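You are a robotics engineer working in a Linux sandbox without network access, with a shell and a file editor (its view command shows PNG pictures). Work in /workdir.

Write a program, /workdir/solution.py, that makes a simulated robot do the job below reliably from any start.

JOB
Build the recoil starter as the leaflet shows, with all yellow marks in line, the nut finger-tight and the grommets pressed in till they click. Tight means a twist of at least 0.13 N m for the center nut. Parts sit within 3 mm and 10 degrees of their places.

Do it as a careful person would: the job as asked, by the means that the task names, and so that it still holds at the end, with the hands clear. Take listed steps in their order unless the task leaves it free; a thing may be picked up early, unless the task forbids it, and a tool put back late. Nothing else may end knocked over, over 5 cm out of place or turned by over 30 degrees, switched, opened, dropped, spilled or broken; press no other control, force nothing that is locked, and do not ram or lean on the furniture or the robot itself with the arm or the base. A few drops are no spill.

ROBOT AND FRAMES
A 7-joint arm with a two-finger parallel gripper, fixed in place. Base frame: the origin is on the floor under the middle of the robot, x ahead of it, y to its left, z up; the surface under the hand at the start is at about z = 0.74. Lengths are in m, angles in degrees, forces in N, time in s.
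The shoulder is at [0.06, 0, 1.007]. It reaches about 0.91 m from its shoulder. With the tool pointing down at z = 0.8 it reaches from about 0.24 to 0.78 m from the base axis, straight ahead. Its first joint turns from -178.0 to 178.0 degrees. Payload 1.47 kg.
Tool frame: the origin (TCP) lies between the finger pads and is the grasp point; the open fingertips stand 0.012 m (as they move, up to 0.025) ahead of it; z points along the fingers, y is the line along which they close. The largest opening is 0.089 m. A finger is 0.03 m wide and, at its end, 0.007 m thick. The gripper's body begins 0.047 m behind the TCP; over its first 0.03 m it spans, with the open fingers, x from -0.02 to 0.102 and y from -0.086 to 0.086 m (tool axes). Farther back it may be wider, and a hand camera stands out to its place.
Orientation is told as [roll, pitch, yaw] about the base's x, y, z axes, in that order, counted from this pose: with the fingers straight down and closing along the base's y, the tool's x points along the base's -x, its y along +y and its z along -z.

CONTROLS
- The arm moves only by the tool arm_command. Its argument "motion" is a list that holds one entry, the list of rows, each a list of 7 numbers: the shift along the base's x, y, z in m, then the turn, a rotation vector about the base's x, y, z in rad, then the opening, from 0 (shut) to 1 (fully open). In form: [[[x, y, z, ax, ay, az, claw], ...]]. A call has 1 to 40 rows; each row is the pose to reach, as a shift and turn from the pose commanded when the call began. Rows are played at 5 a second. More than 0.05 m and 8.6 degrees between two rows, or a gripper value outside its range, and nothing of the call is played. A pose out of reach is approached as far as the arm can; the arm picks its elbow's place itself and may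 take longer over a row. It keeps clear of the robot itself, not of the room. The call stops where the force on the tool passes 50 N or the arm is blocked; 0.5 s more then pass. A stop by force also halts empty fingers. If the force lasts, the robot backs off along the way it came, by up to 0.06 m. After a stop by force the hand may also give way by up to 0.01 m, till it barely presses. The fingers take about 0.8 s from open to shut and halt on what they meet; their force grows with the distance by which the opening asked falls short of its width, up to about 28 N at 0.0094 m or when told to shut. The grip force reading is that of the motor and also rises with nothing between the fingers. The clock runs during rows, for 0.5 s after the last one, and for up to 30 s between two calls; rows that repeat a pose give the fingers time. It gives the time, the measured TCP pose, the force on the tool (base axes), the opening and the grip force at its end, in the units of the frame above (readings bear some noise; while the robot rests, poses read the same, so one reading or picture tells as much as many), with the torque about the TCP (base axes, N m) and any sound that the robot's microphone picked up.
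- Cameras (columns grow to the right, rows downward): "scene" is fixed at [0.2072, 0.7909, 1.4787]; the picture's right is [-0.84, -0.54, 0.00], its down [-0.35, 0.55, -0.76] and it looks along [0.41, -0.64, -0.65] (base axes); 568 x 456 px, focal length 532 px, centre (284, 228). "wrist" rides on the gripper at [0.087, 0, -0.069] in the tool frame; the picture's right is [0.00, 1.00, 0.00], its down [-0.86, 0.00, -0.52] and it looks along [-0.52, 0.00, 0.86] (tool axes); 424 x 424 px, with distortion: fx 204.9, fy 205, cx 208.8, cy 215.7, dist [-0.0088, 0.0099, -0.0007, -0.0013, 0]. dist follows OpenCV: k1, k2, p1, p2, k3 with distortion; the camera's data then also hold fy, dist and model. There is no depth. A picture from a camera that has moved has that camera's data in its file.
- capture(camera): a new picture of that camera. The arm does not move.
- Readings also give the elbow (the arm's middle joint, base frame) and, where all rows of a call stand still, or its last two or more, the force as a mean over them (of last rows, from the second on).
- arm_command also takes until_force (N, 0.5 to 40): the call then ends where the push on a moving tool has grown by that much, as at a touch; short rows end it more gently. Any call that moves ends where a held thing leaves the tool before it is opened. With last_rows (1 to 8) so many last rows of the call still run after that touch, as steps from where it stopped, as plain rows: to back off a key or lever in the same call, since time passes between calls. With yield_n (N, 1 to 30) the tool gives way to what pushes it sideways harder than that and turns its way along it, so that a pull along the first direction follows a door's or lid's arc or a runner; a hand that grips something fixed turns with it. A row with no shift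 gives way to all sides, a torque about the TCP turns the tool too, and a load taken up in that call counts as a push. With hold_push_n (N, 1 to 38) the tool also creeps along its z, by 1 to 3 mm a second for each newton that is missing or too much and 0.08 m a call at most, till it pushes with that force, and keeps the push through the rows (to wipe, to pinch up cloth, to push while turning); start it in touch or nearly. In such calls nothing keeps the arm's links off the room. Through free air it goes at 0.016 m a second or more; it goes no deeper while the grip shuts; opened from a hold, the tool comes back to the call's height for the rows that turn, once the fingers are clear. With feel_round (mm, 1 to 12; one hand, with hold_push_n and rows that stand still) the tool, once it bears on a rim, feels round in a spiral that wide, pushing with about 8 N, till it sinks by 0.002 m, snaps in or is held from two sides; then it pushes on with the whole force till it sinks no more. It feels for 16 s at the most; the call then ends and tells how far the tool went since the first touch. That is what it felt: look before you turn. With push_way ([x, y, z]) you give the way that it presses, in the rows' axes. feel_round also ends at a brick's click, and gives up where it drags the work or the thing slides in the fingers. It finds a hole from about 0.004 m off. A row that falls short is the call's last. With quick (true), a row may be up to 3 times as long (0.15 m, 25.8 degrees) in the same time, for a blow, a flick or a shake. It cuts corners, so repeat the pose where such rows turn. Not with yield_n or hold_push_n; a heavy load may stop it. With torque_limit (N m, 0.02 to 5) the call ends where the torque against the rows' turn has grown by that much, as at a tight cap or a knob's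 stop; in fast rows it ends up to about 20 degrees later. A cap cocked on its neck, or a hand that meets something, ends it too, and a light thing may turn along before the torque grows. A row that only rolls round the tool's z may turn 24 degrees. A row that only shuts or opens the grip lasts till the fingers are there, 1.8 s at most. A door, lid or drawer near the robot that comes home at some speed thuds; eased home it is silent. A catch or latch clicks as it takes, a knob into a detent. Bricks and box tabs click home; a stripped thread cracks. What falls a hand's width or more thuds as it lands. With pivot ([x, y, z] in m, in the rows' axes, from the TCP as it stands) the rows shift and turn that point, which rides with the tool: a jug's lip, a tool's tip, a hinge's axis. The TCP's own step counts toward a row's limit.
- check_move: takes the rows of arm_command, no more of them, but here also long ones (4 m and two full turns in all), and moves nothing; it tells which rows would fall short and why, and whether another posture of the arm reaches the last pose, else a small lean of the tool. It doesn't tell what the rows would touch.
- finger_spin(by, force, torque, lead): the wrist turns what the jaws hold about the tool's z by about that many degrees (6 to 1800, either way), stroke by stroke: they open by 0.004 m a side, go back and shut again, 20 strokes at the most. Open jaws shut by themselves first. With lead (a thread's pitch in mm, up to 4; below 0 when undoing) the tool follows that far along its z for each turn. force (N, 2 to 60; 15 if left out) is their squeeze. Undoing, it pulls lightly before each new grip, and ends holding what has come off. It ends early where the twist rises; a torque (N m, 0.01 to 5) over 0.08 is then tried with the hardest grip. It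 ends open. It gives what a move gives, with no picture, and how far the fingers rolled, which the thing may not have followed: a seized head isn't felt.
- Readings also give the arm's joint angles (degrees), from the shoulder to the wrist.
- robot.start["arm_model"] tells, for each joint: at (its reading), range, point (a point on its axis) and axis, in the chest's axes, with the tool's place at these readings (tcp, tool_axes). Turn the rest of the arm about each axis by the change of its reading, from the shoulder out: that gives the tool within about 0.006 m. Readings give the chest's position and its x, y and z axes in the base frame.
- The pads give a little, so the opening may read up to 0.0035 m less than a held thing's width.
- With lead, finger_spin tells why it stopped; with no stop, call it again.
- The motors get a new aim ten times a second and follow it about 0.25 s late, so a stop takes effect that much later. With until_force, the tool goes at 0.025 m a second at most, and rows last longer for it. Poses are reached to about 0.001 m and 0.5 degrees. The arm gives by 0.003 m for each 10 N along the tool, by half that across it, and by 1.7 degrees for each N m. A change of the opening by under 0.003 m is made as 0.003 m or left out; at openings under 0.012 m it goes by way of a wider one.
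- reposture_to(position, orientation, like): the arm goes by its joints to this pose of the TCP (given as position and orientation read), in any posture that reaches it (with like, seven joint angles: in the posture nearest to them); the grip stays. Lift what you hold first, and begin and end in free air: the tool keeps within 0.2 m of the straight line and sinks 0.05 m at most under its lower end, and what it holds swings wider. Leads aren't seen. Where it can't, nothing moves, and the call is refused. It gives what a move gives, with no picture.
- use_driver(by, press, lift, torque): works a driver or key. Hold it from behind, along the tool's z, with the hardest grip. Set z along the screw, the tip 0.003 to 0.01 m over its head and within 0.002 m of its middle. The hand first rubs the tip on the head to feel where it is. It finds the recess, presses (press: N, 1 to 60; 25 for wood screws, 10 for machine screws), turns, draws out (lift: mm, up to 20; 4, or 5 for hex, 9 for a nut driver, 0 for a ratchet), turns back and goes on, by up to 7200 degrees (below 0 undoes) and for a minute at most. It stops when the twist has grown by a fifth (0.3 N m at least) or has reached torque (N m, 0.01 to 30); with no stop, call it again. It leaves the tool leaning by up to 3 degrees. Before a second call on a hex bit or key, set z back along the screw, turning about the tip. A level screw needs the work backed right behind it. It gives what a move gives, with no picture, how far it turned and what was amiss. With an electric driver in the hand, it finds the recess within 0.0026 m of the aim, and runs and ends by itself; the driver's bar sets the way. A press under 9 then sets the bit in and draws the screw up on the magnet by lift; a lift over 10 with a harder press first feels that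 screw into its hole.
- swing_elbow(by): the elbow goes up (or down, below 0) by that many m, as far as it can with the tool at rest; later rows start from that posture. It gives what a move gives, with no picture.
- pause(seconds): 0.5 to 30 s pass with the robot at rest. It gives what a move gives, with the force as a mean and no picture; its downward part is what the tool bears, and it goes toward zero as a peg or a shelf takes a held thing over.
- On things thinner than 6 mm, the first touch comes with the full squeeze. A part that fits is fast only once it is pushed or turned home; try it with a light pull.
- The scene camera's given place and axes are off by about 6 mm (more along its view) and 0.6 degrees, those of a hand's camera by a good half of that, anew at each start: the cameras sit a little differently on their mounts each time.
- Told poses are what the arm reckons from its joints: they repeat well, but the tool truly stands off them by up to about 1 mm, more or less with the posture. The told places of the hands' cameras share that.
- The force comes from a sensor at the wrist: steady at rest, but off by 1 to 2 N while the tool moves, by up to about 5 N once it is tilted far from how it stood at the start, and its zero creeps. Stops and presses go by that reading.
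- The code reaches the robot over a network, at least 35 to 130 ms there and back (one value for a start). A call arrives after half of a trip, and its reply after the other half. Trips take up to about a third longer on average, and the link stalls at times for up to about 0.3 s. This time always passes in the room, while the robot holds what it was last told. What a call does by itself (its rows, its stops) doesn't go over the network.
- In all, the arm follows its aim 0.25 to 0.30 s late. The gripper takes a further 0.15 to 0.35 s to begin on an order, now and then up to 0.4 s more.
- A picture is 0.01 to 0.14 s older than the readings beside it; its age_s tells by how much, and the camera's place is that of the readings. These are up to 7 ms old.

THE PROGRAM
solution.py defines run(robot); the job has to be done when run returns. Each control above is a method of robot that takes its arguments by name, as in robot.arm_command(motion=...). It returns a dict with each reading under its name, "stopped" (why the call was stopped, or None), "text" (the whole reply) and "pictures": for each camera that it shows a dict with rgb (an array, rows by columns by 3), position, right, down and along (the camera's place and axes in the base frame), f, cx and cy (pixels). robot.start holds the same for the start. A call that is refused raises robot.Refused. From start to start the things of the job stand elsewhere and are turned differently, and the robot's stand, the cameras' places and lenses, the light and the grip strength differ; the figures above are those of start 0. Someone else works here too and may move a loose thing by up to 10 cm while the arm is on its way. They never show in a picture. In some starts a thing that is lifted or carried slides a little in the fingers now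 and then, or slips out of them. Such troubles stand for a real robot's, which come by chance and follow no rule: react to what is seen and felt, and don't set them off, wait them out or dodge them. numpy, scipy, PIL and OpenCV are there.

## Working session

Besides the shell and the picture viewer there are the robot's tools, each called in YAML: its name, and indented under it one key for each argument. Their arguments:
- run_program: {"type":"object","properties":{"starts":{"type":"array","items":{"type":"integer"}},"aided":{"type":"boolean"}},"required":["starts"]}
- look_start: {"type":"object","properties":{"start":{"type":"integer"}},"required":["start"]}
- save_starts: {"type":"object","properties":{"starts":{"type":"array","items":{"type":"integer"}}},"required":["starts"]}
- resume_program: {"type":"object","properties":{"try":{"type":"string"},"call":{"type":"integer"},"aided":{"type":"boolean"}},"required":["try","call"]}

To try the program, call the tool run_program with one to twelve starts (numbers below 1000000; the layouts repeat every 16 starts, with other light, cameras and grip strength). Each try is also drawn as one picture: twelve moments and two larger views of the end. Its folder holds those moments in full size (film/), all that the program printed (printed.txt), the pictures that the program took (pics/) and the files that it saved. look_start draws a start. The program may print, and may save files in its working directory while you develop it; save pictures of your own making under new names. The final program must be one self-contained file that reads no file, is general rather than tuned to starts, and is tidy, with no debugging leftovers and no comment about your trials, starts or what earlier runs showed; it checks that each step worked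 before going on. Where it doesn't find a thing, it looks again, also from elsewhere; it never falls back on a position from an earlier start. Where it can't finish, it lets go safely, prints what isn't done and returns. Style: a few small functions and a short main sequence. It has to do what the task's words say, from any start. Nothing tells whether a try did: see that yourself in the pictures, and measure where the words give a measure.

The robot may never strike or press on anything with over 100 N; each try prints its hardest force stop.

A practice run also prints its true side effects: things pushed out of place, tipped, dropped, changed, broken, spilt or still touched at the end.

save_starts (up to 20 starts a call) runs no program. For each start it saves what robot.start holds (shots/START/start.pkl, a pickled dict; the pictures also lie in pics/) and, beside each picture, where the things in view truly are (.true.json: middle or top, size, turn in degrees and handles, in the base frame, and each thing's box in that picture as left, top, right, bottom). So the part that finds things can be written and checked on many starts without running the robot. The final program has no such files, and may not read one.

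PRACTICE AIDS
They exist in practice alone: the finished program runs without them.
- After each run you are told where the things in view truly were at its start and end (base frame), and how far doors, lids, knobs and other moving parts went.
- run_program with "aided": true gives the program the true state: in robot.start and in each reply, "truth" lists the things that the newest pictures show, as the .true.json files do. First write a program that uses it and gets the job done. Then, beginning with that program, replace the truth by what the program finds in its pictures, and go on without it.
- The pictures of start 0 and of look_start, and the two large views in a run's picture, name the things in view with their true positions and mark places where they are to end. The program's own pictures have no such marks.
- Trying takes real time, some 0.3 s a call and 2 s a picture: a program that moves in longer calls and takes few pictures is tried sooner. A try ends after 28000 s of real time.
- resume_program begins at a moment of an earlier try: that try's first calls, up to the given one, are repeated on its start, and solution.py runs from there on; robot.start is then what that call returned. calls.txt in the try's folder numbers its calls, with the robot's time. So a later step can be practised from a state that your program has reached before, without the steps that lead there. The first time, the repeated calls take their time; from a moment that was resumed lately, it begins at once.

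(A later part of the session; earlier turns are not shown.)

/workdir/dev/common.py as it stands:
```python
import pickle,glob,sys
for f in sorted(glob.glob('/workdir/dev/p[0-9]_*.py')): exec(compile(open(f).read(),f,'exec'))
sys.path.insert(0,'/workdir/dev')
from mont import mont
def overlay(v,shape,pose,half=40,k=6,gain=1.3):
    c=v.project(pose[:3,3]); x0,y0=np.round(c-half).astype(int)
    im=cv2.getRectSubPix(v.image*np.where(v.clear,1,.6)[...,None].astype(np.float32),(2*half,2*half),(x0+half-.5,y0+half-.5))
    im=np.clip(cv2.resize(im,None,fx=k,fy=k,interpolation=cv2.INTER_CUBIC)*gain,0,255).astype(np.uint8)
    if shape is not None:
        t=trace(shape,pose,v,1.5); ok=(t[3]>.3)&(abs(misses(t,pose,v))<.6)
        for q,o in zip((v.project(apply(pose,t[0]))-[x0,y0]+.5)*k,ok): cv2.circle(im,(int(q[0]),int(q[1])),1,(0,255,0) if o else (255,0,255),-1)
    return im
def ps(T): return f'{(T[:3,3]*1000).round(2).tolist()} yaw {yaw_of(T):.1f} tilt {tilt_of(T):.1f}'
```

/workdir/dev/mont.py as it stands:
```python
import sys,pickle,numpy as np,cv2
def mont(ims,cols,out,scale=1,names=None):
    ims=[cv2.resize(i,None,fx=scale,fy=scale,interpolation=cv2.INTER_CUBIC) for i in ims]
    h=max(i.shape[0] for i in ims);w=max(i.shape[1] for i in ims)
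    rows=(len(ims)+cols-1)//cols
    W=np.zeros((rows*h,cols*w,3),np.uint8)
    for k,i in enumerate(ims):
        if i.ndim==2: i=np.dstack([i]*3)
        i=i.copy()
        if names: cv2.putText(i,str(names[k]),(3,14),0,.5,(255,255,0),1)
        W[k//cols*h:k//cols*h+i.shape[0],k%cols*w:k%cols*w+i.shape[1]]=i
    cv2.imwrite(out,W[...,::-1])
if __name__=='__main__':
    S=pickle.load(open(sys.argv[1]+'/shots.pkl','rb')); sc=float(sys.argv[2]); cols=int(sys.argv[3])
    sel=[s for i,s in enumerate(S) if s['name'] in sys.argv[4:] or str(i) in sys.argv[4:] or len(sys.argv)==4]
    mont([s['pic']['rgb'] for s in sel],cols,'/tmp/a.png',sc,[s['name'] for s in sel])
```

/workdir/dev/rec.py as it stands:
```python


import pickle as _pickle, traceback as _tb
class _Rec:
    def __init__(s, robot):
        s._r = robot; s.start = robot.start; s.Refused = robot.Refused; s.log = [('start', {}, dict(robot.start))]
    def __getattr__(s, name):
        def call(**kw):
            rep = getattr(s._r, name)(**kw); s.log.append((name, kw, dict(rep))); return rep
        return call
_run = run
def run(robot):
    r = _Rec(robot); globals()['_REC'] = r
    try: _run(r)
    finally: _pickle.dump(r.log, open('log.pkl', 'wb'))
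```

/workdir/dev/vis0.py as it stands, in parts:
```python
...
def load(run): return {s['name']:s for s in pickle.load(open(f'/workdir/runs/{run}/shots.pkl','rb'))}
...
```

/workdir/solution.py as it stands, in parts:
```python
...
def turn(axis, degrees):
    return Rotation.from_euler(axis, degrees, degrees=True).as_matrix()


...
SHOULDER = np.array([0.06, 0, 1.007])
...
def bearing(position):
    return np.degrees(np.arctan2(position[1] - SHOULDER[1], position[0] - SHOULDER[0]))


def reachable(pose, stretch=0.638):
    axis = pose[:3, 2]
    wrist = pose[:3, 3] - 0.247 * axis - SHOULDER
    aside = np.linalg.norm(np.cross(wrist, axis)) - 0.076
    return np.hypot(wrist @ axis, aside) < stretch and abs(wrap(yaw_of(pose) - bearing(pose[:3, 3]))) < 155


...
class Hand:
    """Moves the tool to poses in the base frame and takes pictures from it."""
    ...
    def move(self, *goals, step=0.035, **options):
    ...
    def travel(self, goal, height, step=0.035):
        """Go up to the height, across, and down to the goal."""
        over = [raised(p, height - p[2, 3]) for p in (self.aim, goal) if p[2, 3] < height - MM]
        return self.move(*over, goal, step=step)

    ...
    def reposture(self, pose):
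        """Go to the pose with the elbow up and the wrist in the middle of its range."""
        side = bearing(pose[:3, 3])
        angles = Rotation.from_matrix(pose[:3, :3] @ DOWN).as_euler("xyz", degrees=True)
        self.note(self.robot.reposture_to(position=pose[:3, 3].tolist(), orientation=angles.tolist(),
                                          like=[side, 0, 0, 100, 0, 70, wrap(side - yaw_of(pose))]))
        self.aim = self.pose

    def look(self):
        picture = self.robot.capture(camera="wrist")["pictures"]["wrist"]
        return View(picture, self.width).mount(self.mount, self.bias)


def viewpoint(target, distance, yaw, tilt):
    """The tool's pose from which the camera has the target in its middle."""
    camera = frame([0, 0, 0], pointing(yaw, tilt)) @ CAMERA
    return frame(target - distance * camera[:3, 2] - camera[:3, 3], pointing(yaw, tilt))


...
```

View /tmp/a.png

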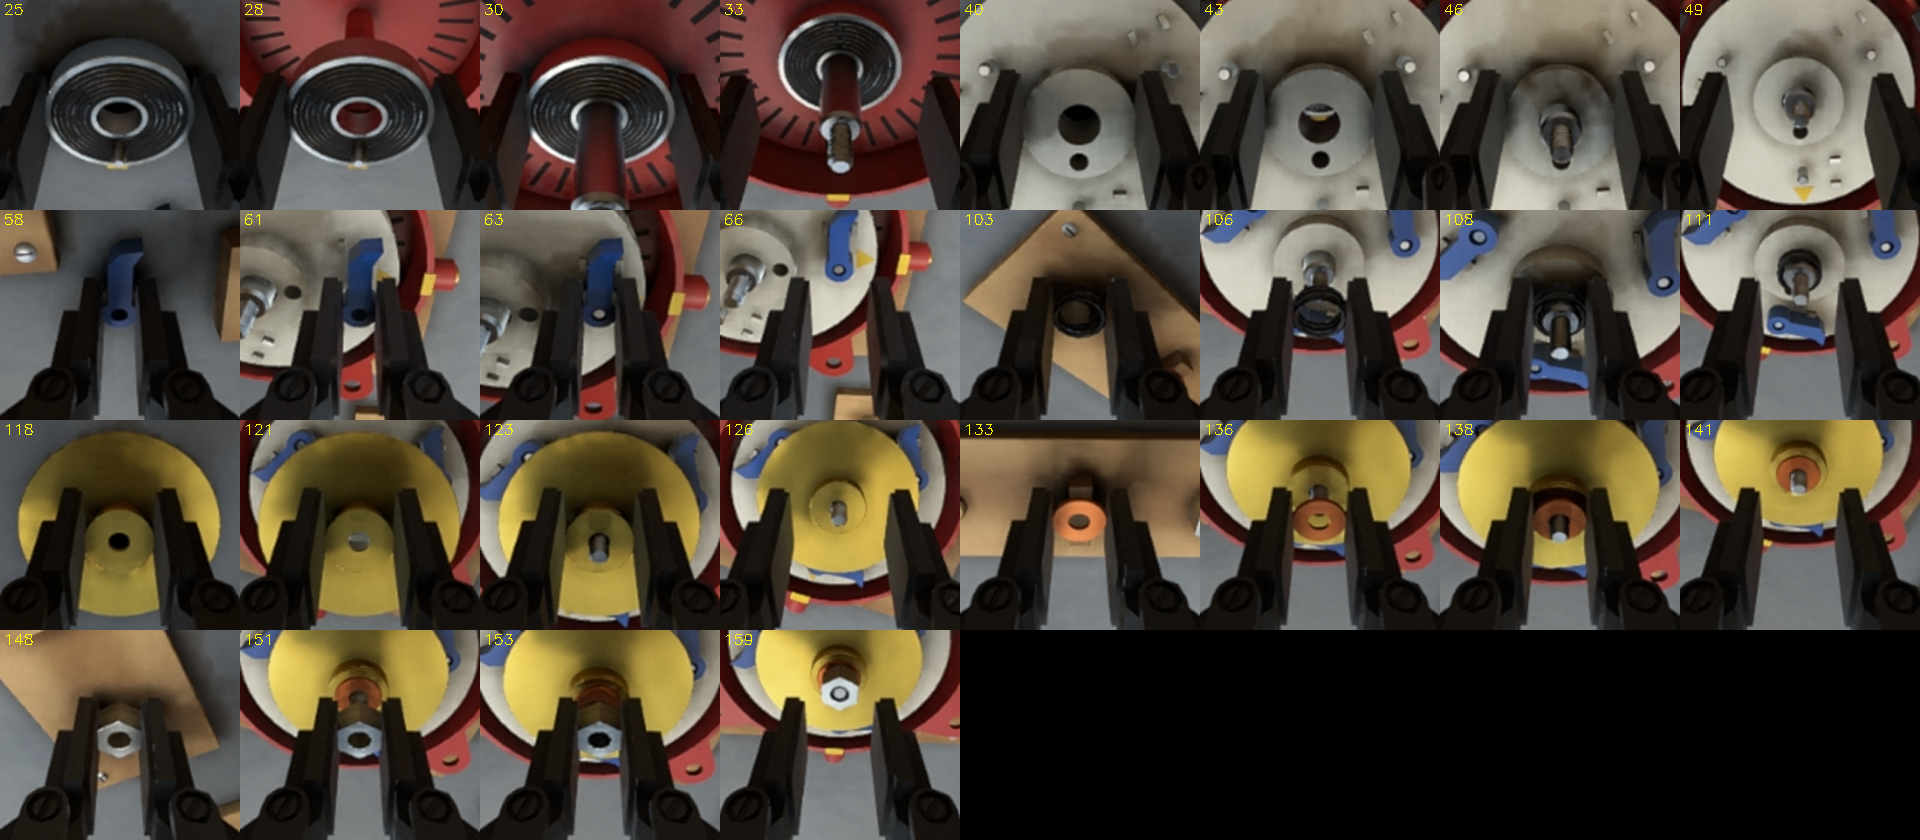

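View /tmp/b.png

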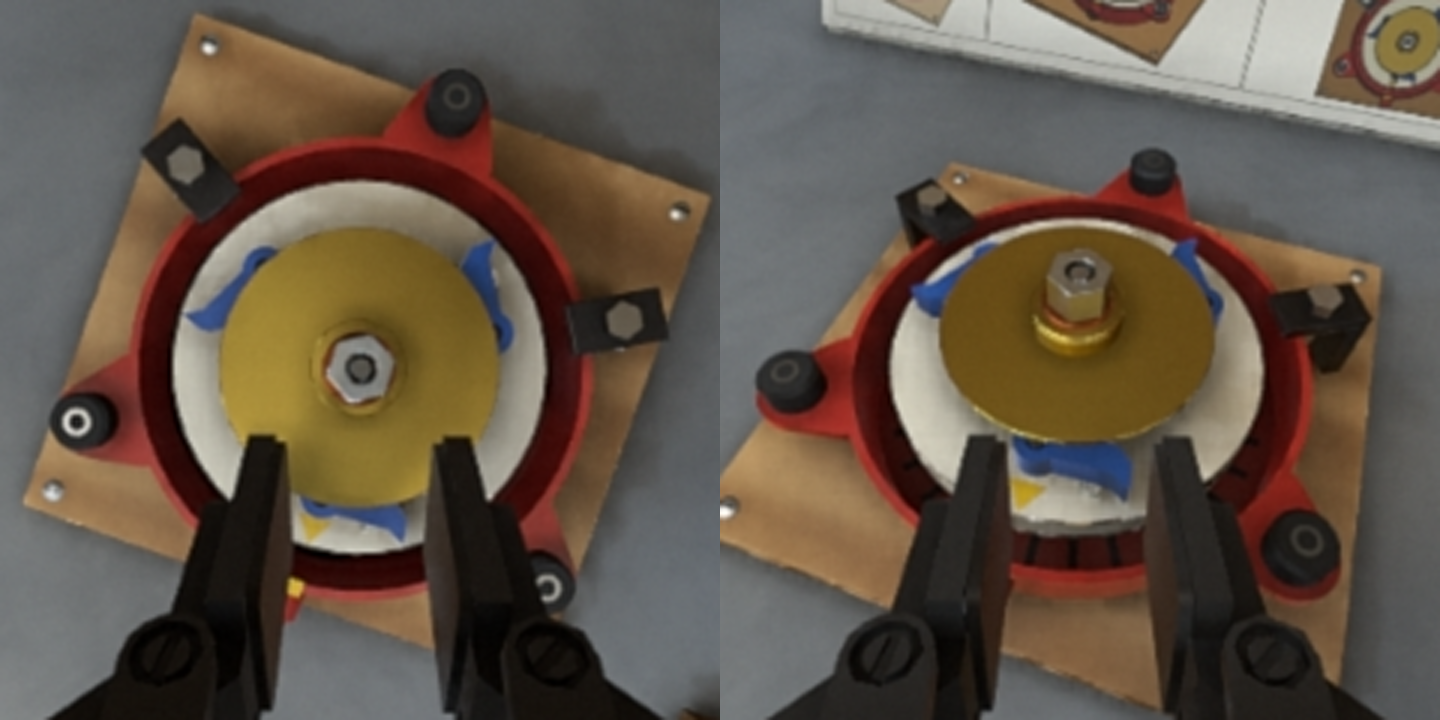

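```bash
cd /workdir; cat > /tmp/coll.py <<'EOF'
def run(robot):
    T = robot.start['truth']; T = T['things'] if isinstance(T, dict) else T
    hand = Hand(robot)
    def post(b,r=.52): return viewpoint(SHOULDER*[1,1,0]+turn('z',b)@[r,0,.74], .30, b, 31)
    hand.reposture(post(19)); hand.look()
    hand.move(post(-5),step=.045); hand.look()
    for n in ['mounting grommet','starter pawl','spring cassette','pawl retainer',None,'rope pulley','copper washer']:
        if n is None: hand.travel(post(42),.95,step=.045); hand.look(); continue
        c=np.array([t for t in T if t['name']==n][0]['centre']); side=bearing(c)
        tilt = next(t for t in range(31, 60, 2) if reachable(viewpoint(c, .18, side, t)))
        hand.move(viewpoint(c,.18,side,tilt),step=.045); hand.look()
    hand.move(viewpoint(c,.16,90,0)); hand.look()
EOF
cat dev/p[0-9]_*.py /tmp/coll.py dev/rec.py > solution.py
```

```text
(no output)
```

run_program:
  starts: [19,21,22,25,26,28,29,31]
  aided: true

```text
start 19: the program ran to its end; ended at 23 s after 20 calls; force stops 0; side effects: none; picture: runs/007_start19/film.png
truly, at the start (base frame, m): spring cassette middle [0.74, -0.005, 0.75], turned -96.0 degrees; rope pulley middle [0.707, 0.442, 0.752], turned -85.0 degrees; starter pawl middle [0.65, 0.05, 0.745], turned -74.0 degrees; starter pawl middle [0.621, -0.019, 0.745], turned -98.0 degrees; starter pawl middle [0.618, -0.123, 0.745], turned -107.0 degrees; friction spring middle [0.555, 0.5, 0.752], turned -90.0 degrees; pawl retainer middle [0.773, -0.101, 0.745], turned -84.0 degrees; copper washer middle [0.555, 0.445, 0.757], turned -90.0 degrees; center nut middle [0.558, 0.402, 0.754], turned -85.0 degrees; mounting grommet middle [0.535, 0.005,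 0.755], turned -90.0 degrees; mounting grommet middle [0.535, -0.045, 0.755], turned -90.0 degrees; mounting grommet middle [0.535, -0.095, 0.755], turned -90.0 degrees
truly, at the end (base frame, m): spring cassette middle [0.74, -0.005, 0.75], turned -96.0 degrees; rope pulley middle [0.707, 0.442, 0.752], turned -85.0 degrees; starter pawl middle [0.618, -0.123, 0.745], turned -107.0 degrees; friction spring middle [0.555, 0.5, 0.752], turned -90.0 degrees; pawl retainer middle [0.773, -0.101, 0.745], turned -84.0 degrees; copper washer middle [0.555, 0.445, 0.757], turned -90.0 degrees; center nut middle [0.558, 0.402, 0.754], turned -85.0 degrees; leaflet middle [0.933, 0.212, 0.873], turned -97.0 degrees

start 21: the program ran to its end; ended at 25 s after 20 calls; force stops 0; side effects: none; picture: runs/007_start21/film.png
truly, at the start (base frame, m): spring cassette middle [0.748, 0.043, 0.75], turned -61.0 degrees; rope pulley middle [0.687, 0.447, 0.752], turned -82.0 degrees; starter pawl middle [0.639, 0.021, 0.745], turned -67.0 degrees; starter pawl middle [0.655, -0.046, 0.745], turned -103.0 degrees; starter pawl middle [0.68, -0.135, 0.745], turned -65.0 degrees; friction spring middle [0.555, 0.5, 0.752], turned -90.0 degrees; pawl retainer middle [0.77, -0.132, 0.745], turned -93.0 degrees; copper washer middle [0.555, 0.445, 0.757], turned -90.0 degrees; center nut middle [0.555, 0.39, 0.754], turned -90.0 degrees; mounting grommet middle [0.535, 0.005, 0.755], turned -90.0 degrees; mounting grommet middle [0.535, -0.045, 0.755], turned -90.0 degrees; mounting grommet middle [0.535, -0.095, 0.755], turned -90.0 degrees
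truly, at the end (base frame, m): spring cassette middle [0.748, 0.043, 0.75], turned -61.0 degrees; rope pulley middle [0.687, 0.447, 0.752], turned -82.0 degrees; starter pawl middle [0.639, 0.021, 0.745], turned -67.0 degrees; starter pawl middle [0.655, -0.046, 0.745], turned -103.0 degrees; starter pawl middle [0.68, -0.135, 0.745], turned -65.0 degrees; friction spring middle [0.555, 0.5, 0.752], turned -90.0 degrees; pawl retainer middle [0.77, -0.132, 0.745], turned -93.0 degrees; copper washer middle [0.555, 0.445, 0.757], turned -90.0 degrees; center nut middle [0.555, 0.39, 0.754], turned -90.0 degrees; mounting grommet middle [0.535, 0.005, 0.755], turned -90.0 degrees; mounting grommet middle [0.535, -0.045, 0.755], turned -90.0 degrees; mounting grommet middle [0.535, -0.095, 0.755], turned -90.0 degrees; leaflet middle [0.936, 0.212, 0.873], turned -84.0 degrees

start 22: the program ran to its end; ended at 26 s after 20 calls; force stops 0; side effects: none; picture: runs/007_start22/film.png
truly, at the start (base frame, m): spring cassette middle [0.766, 0.025, 0.75], turned -123.0 degrees; rope pulley middle [0.698, 0.418, 0.752], turned -82.0 degrees; starter pawl middle [0.689, -0.013, 0.745], turned -56.0 degrees; starter pawl middle [0.633, 0.032, 0.745], turned -83.0 degrees; starter pawl middle [0.666, -0.058, 0.745], turned -106.0 degrees; friction spring middle [0.555, 0.5, 0.752], turned -90.0 degrees; pawl retainer middle [0.802, -0.085, 0.745], turned -100.0 degrees; copper washer middle [0.555, 0.445, 0.757], turned -90.0 degrees; center nut middle [0.551, 0.407, 0.754], turned -86.0 degrees; mounting grommet middle [0.535, 0.005, 0.755], turned -90.0 degrees; mounting grommet middle [0.535, -0.045, 0.755], turned -90.0 degrees; mounting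 grommet middle [0.535, -0.095, 0.755], turned -90.0 degrees
truly, at the end (base frame, m): spring cassette middle [0.766, 0.025, 0.75], turned -123.0 degrees; rope pulley middle [0.698, 0.418, 0.752], turned -82.0 degrees; starter pawl middle [0.689, -0.013, 0.745], turned -56.0 degrees; starter pawl middle [0.666, -0.058, 0.745], turned -106.0 degrees; friction spring middle [0.555, 0.5, 0.752], turned -90.0 degrees; pawl retainer middle [0.802, -0.085, 0.745], turned -100.0 degrees; copper washer middle [0.555, 0.445, 0.757], turned -90.0 degrees; center nut middle [0.551, 0.407, 0.754], turned -86.0 degrees; mounting grommet middle [0.535, -0.095, 0.755], turned -90.0 degrees; leaflet middle [0.911, 0.311, 0.873], turned -93.0 degrees

start 25: the program ran to its end; ended at 23 s after 20 calls; force stops 0; side effects: none; picture: runs/007_start25/film.png
truly, at the start (base frame, m): spring cassette middle [0.731, -0.004, 0.75], turned -104.0 degrees; rope pulley middle [0.73, 0.436, 0.752], turned -122.0 degrees; starter pawl middle [0.504, 0.107, 0.745], turned -65.0 degrees; starter pawl middle [0.617, -0.059, 0.745], turned -92.0 degrees; starter pawl middle [0.648, -0.139, 0.745], turned -110.0 degrees; friction spring middle [0.555, 0.5, 0.752], turned -90.0 degrees; pawl retainer middle [0.792, -0.124, 0.745], turned -105.0 degrees; copper washer middle [0.554, 0.448, 0.757], turned -88.0 degrees; center nut middle [0.557, 0.408, 0.754], turned -88.0 degrees; mounting grommet middle [0.535, 0.005, 0.755], turned -90.0 degrees; mounting grommet middle [0.535, -0.045, 0.755], turned -90.0 degrees; mounting grommet middle [0.535, -0.095, 0.755], turned -90.0 degrees
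truly, at the end (base frame, m): spring cassette middle [0.731, -0.004, 0.75], turned -104.0 degrees; rope pulley middle [0.73, 0.436, 0.752], turned -122.0 degrees; starter pawl middle [0.504, 0.107, 0.745], turned -65.0 degrees; starter pawl middle [0.617, -0.059, 0.745], turned -92.0 degrees; starter pawl middle [0.648, -0.139, 0.745], turned -110.0 degrees; friction spring middle [0.555, 0.5, 0.752], turned -90.0 degrees; pawl retainer middle [0.792, -0.124, 0.745], turned -105.0 degrees; copper washer middle [0.554, 0.448, 0.757], turned -88.0 degrees; center nut middle [0.557, 0.408, 0.754], turned -88.0 degrees; mounting grommet middle [0.535, 0.005, 0.755], turned -90.0 degrees; mounting grommet middle [0.535, -0.045, 0.755], turned -90.0 degrees; mounting grommet middle [0.535, -0.095, 0.755], turned -90.0 degrees

start 26: the program ran to its end; ended at 25 s after 20 calls; force stops 0; side effects: none; picture: runs/007_start26/film.png
truly, at the start (base frame, m): spring cassette middle [0.72, 0.022, 0.75], turned -87.0 degrees; rope pulley middle [0.787, 0.414, 0.752], turned -113.0 degrees; starter pawl middle [0.618, 0.06, 0.745], turned -93.0 degrees; starter pawl middle [0.621, -0.007, 0.745], turned -110.0 degrees; starter pawl middle [0.608, -0.14, 0.745], turned -92.0 degrees; friction spring middle [0.555, 0.5, 0.752], turned -90.0 degrees; pawl retainer middle [0.74, -0.092, 0.745], turned -93.0 degrees; copper washer middle [0.557, 0.445, 0.757], turned -90.0 degrees; center nut middle [0.552, 0.404, 0.754], turned -95.0 degrees; mounting grommet middle [0.535, 0.005, 0.755], turned -90.0 degrees; mounting grommet middle [0.535, -0.045, 0.755], turned -90.0 degrees; mounting grommet middle [0.535, -0.095, 0.755], turned -90.0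 degrees
truly, at the end (base frame, m): rope pulley middle [0.787, 0.414, 0.752], turned -113.0 degrees; starter pawl middle [0.608, -0.14, 0.745], turned -92.0 degrees; friction spring middle [0.555, 0.5, 0.752], turned -90.0 degrees; pawl retainer middle [0.74, -0.092, 0.745], turned -93.0 degrees; copper washer middle [0.557, 0.445, 0.757], turned -90.0 degrees; center nut middle [0.552, 0.404, 0.754], turned -95.0 degrees; mounting grommet middle [0.535, 0.005, 0.755], turned -90.0 degrees; mounting grommet middle [0.535, -0.045, 0.755], turned -90.0 degrees; mounting grommet middle [0.535, -0.095, 0.755], turned -90.0 degrees

start 28: the program ran to its end; ended at 24 s after 20 calls; force stops 0; side effects: none; picture: runs/007_start28/film.png
truly, at the start (base frame, m): spring cassette middle [0.738, -0.004, 0.75], turned -107.0 degrees; rope pulley middle [0.768, 0.408, 0.752], turned -78.0 degrees; starter pawl middle [0.658, 0.024, 0.745], turned -111.0 degrees; starter pawl middle [0.643, -0.03, 0.745], turned -94.0 degrees; starter pawl middle [0.647, -0.141, 0.745], turned -75.0 degrees; friction spring middle [0.555, 0.5, 0.752], turned -90.0 degrees; pawl retainer middle [0.734, -0.13, 0.745], turned -101.0 degrees; copper washer middle [0.555, 0.445, 0.757], turned -90.0 degrees; center nut middle [0.556, 0.406, 0.754], turned -86.0 degrees; mounting grommet middle [0.535, 0.005, 0.755], turned -90.0 degrees; mounting grommet middle [0.535, -0.045, 0.755], turned -90.0 degrees; mounting grommet middle [0.535, -0.095, 0.755], turned -90.0 degrees
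truly, at the end (base frame, m): spring cassette middle [0.738, -0.004, 0.75], turned -107.0 degrees; rope pulley middle [0.768, 0.408, 0.752], turned -78.0 degrees; starter pawl middle [0.658, 0.024, 0.745], turned -111.0 degrees; starter pawl middle [0.643, -0.03, 0.745], turned -94.0 degrees; starter pawl middle [0.647, -0.141, 0.745], turned -75.0 degrees; friction spring middle [0.555, 0.5, 0.752], turned -90.0 degrees; pawl retainer middle [0.734, -0.13, 0.745], turned -101.0 degrees; copper washer middle [0.555, 0.445, 0.757], turned -90.0 degrees; center nut middle [0.556, 0.406, 0.754], turned -86.0 degrees; mounting grommet middle [0.535, 0.005, 0.755], turned -90.0 degrees; mounting grommet middle [0.535, -0.045, 0.755], turned -90.0 degrees; mounting grommet middle [0.535, -0.095, 0.755], turned -90.0 degrees

start 29: the program ran to its end; ended at 23 s after 20 calls; force stops 0; side effects: none; picture: runs/007_start29/film.png
truly, at the start (base frame, m): spring cassette middle [0.717, 0.013, 0.75], turned -57.0 degrees; rope pulley middle [0.703, 0.439, 0.752], turned -73.0 degrees; starter pawl middle [0.594, 0.061, 0.745], turned -89.0 degrees; starter pawl middle [0.631, -0.029, 0.745], turned -117.0 degrees; starter pawl middle [0.595, -0.143, 0.745], turned -74.0 degrees; friction spring middle [0.555, 0.5, 0.752], turned -90.0 degrees; pawl retainer middle [0.725, -0.099, 0.745], turned -78.0 degrees; copper washer middle [0.559, 0.443, 0.757], turned -94.0 degrees; center nut middle [0.555, 0.39, 0.754], turned -90.0 degrees; mounting grommet middle [0.535, 0.005, 0.755], turned -90.0 degrees; mounting grommet middle [0.535, -0.045, 0.755], turned -90.0 degrees; mounting grommet middle [0.535, -0.095, 0.755], turned -90.0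 degrees
truly, at the end (base frame, m): rope pulley middle [0.703, 0.439, 0.752], turned -73.0 degrees; starter pawl middle [0.594, 0.061, 0.745], turned -89.0 degrees; friction spring middle [0.555, 0.5, 0.752], turned -90.0 degrees; copper washer middle [0.559, 0.443, 0.757], turned -94.0 degrees; center nut middle [0.555, 0.39, 0.754], turned -90.0 degrees; mounting grommet middle [0.535, 0.005, 0.755], turned -90.0 degrees

start 31: the program ran to its end; ended at 24 s after 20 calls; force stops 0; side effects: none; picture: runs/007_start31/film.png
truly, at the start (base frame, m): spring cassette middle [0.712, 0.003, 0.75], turned -79.0 degrees; rope pulley middle [0.698, 0.415, 0.752], turned -112.0 degrees; starter pawl middle [0.524, 0.068, 0.745], turned -96.0 degrees; starter pawl middle [0.639, 0.031, 0.745], turned -110.0 degrees; starter pawl middle [0.655, -0.055, 0.745], turned -85.0 degrees; friction spring middle [0.555, 0.5, 0.752], turned -90.0 degrees; pawl retainer middle [0.717, -0.14, 0.745], turned -87.0 degrees; copper washer middle [0.558, 0.458, 0.753], turned -94.0 degrees; center nut middle [0.555, 0.39, 0.754], turned -90.0 degrees; mounting grommet middle [0.535, 0.005, 0.755], turned -90.0 degrees; mounting grommet middle [0.535, -0.045, 0.755], turned -90.0 degrees; mounting grommet middle [0.535, -0.095, 0.755], turned -90.0 degrees
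truly, at the end (base frame, m): rope pulley middle [0.698, 0.415, 0.752], turned -112.0 degrees; starter pawl middle [0.524, 0.068, 0.745], turned -96.0 degrees; friction spring middle [0.555, 0.5, 0.752], turned -90.0 degrees; copper washer middle [0.558, 0.458, 0.753], turned -94.0 degrees; center nut middle [0.555, 0.39, 0.754], turned -90.0 degrees; mounting grommet middle [0.535, 0.005, 0.755], turned -90.0 degrees; mounting grommet middle [0.535, -0.045, 0.755], turned -90.0 degrees; mounting grommet middle [0.535, -0.095, 0.755], turned -90.0 degrees
```

```bash
cd /workdir; ls runs; cat > /tmp/t4.py <<'EOF'
exec(open('/workdir/dev/common.py').read())
ims=[]
for f in sorted(glob.glob('/workdir/runs/0*/log.pkl'))[1:]:
    L=pickle.load(open(f,'rb'))
    P=[r['pictures']['wrist']['rgb'] for i,(n,k,r) in enumerate(L) if n=='capture']
    ims+=[P[1][:380],P[6][:380]]
mont(ims,6,'/tmp/a.png',.76)
EOF
python3 /tmp/t4.py
```

```text
002_start0
003_start0
004_start0
005_start1
006_start0
007_start19
007_start21
007_start22
007_start25
007_start26
007_start28
007_start29
007_start31
```

View /tmp/a.png

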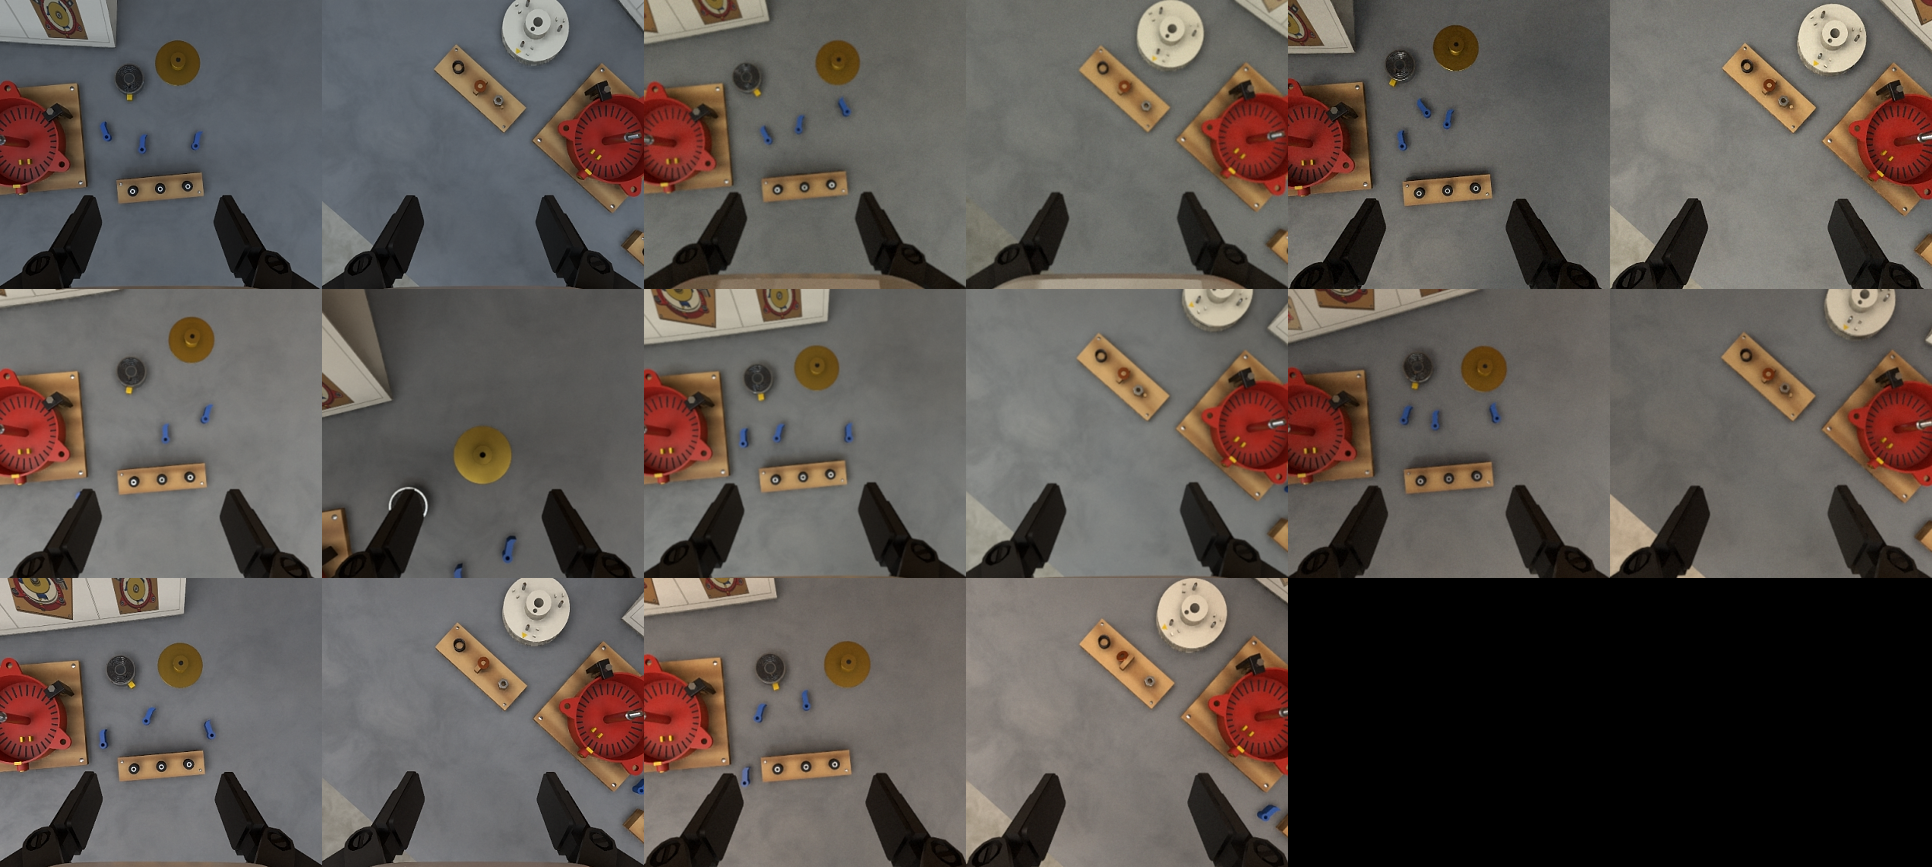

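```bash
cd /workdir; ls; ls dev runs; cat dev/p1_geom.py dev/p2_shapes.py
```

```text
dev
pics
runs
shots
solution.py
start0
dev:
base.py
common.py
mont.py
p1_geom.py
p2_shapes.py
p3_view.py
p4_hand.py
rec.py
v1.py
vis0.py

runs:
002_start0
003_start0
004_start0
005_start1
006_start0
007_start19
007_start21
007_start22
007_start25
007_start26
007_start28
007_start29
007_start31
"""Build the recoil starter, guided by the wrist camera and the force sensor."""
from dataclasses import dataclass

import cv2
import numpy as np
from scipy.optimize import least_squares
from scipy.spatial.transform import Rotation

MM = 0.001
UP = np.array([0.0, 0.0, 1.0])


class Trouble(Exception):
    """A step that could not be done."""


# ---------------------------------------------------------------- frames

def turn(axis, degrees):
    return Rotation.from_euler(axis, degrees, degrees=True).as_matrix()


def frame(position, rotation=np.eye(3)):
    pose = np.eye(4)
    pose[:3, :3], pose[:3, 3] = rotation, position
    return pose


def level(position, yaw=0.0):
    return frame(position, turn("z", yaw))


def raised(pose, height):
    return frame(height * UP) @ pose


def nudged(pose, step):
    """The pose shifted by step[:3] and turned about its own origin by step[3:]."""
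    return frame(pose[:3, 3] + step[:3], Rotation.from_rotvec(step[3:]).as_matrix() @ pose[:3, :3])


def step_between(a, b):
    return np.r_[b[:3, 3] - a[:3, 3], Rotation.from_matrix(b[:3, :3] @ a[:3, :3].T).as_rotvec()]


def apply(pose, points):
    return points @ pose[:3, :3].T + pose[:3, 3]


def yaw_of(pose):
    return np.degrees(np.arctan2(pose[1, 0], pose[0, 0]))


def tilt_of(pose):
    return np.degrees(np.arccos(np.clip(pose[2, 2], -1, 1)))


def wrap(degrees):
    return (degrees + 180) % 360 - 180


def gap(a, b):
    """Level distance between two poses."""
    return np.linalg.norm(a[:2, 3] - b[:2, 3])


# ---------------------------------------------------------------- shapes of the parts
# A shape is a table of edge points: position (3), outward normal (3), the side from which the
# edge shows, and the tone by which its inside differs from its outside. Sizes are given in mm,
# from the foot of a part's bore, with x toward its mark.

ALWAYS, FAR, NEAR = 0, 1, -1
ANY, LIGHT, DARK = (0, 0, 0), (0.6, 0.6, 0.6), (-0.6, -0.6, -0.6)
YELLOW, BLUE, SLOT = (0.4, 0.4, -0.8), (-0.7, 0, 0.7), (-1, 0, 0)


def edge(points, normals, z, tone, side):
    n = len(points)
    return np.c_[points * MM, np.full(n, z * MM), normals, np.zeros(n), np.full(n, side), np.tile(tone, (n, 1))]


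def ring(radius, z, tone=ANY, side=ALWAYS, at=(0, 0), arc=(0, 360)):
    count = int(np.clip(radius * 4, 20, 90) * (arc[1] - arc[0]) / 360)
    angles = np.radians(np.linspace(*arc, count, endpoint=False))
    normals = np.c_[np.cos(angles), np.sin(angles)]
    return edge(at + radius * normals, normals, z, tone, side)


def path(corners, z, tone=ANY, side=ALWAYS, pitch=1.2):
    """Straight edges that run counterclockwise round the inside."""
    pieces = []
    for a, b in zip(np.array(corners[:-1], float), np.array(corners[1:], float)):
        length = np.linalg.norm(b - a)
        count = max(1, int((length - 1.5) / pitch))
        along = (b - a) / length
        points = (a + b) / 2 + np.outer(np.arange(count) - (count - 1) / 2, along) * pitch
        pieces.append(edge(points, np.tile([along[1], -along[0]], (count, 1)), z, tone, side))
    return np.vstack(pieces)


def spun(shape, angles):
    return np.vstack([np.c_[shape[:, :3] @ turn("z", a).T, shape[:, 3:6] @ turn("z", a).T, shape[:, 6:]]
                      for a in angles])


FLOOR, RIM, COLLAR_TOP, STUD_TOP = 11 * MM, 24.8 * MM, 45 * MM, 62 * MM
EAR_RADIUS, PIN_RADIUS = 92.4 * MM, 44 * MM
EAR_ANGLES, PIN_ANGLES = (60, 180, 300), (0, 120, 240)
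SLOTS = spun(path([(47.3, -1.1), (68.2, -1.1), (68.2, 1.1), (47.3, 1.1), (47.3, -1.1)], 0, SLOT, pitch=6),
             range(6, 360, 12))
EAR_HOLES = spun(ring(5.1, 24.8, at=(92.4, 0)), EAR_ANGLES)
HOUSING = np.vstack([SLOTS, EAR_HOLES, ring(75, 24.8, side=NEAR)])
HEXAGON = [(9.8 * np.cos(a), 9.8 * np.sin(a)) for a in np.radians(range(0, 361, 60))]


@dataclass
class Part:
    name: str
    shape: np.ndarray
    height: float       # of its top face
    width: float        # where it is held
    tips: float         # height of the fingertips over its foot when it is held
    period: float = 0   # turn after which it looks the same; 0 for round parts


CASSETTE = Part("spring cassette", np.vstack([
    ring(28, 11.7, side=FAR), ring(25.4, 12.3, DARK), ring(10.5, 12.3, LIGHT), ring(8.4, 12.3),
    path([(29, -5), (37.5, -5), (37.5, 5), (29, 5)], 8, YELLOW, pitch=0.6)]), 12.3 * MM, 56 * MM, 2.5 * MM, 360)
PULLEY = Part("rope pulley", np.vstack([
    ring(62.6, 13.4, LIGHT), ring(22.7, 24.3), ring(8.4, 24.4, DARK), ring(3.6, 24.4, DARK, at=(15.7, 0)),
    path([(53, -5.4), (61.8, 0), (53, 5.4), (53, -5.4)], 13.4, YELLOW, pitch=0.8)]), 24.4 * MM, 45.4 * MM, 15.2 * MM, 360)
PAWL = Part("starter pawl", np.vstack([
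    path([(5.7, -4.6), (23.3, -4.6), (29.4, -7.8), (28.2, -0.3), (23.1, 4.6), (5.7, 4.6)], 10.1, BLUE),
    ring(7.3, 10.1, BLUE, arc=(48, 320)), ring(3.15, 10.1, DARK)]), 10.1 * MM, 14.6 * MM, 4.5 * MM, 360)
SPRING = Part("friction spring", np.vstack([
    ring(10.9, 8, DARK, FAR), ring(10.9, 0.8, DARK, NEAR)]), 9 * MM, 22 * MM, 1.5 * MM)
RETAINER = Part("pawl retainer", np.vstack([
    ring(43.9, 1.2), ring(14.5, 9.8), ring(4.3, 9.8, DARK)]), 10 * MM, 29 * MM, 3 * MM)
WASHER = Part("copper washer", np.vstack([
    ring(11, 1.5, side=FAR), ring(11, 0, side=NEAR), ring(4.3, 1.5)]), 1.6 * MM, 22 * MM, -1.5 * MM)
NUT = Part("center nut", np.vstack([path(HEXAGON, 11.5), ring(4.3, 11.5, DARK)]), 12 * MM, 17 * MM, 3 * MM, 60)
GROMMET = Part("mounting grommet", np.vstack([
    ring(9.45, 16.7, DARK, FAR), ring(9.45, 8.2, DARK, NEAR), ring(4.3, 18.4, LIGHT), ring(2.55, 18.4, DARK)]),
    18.4 * MM, 19 * MM, 10 * MM)
```

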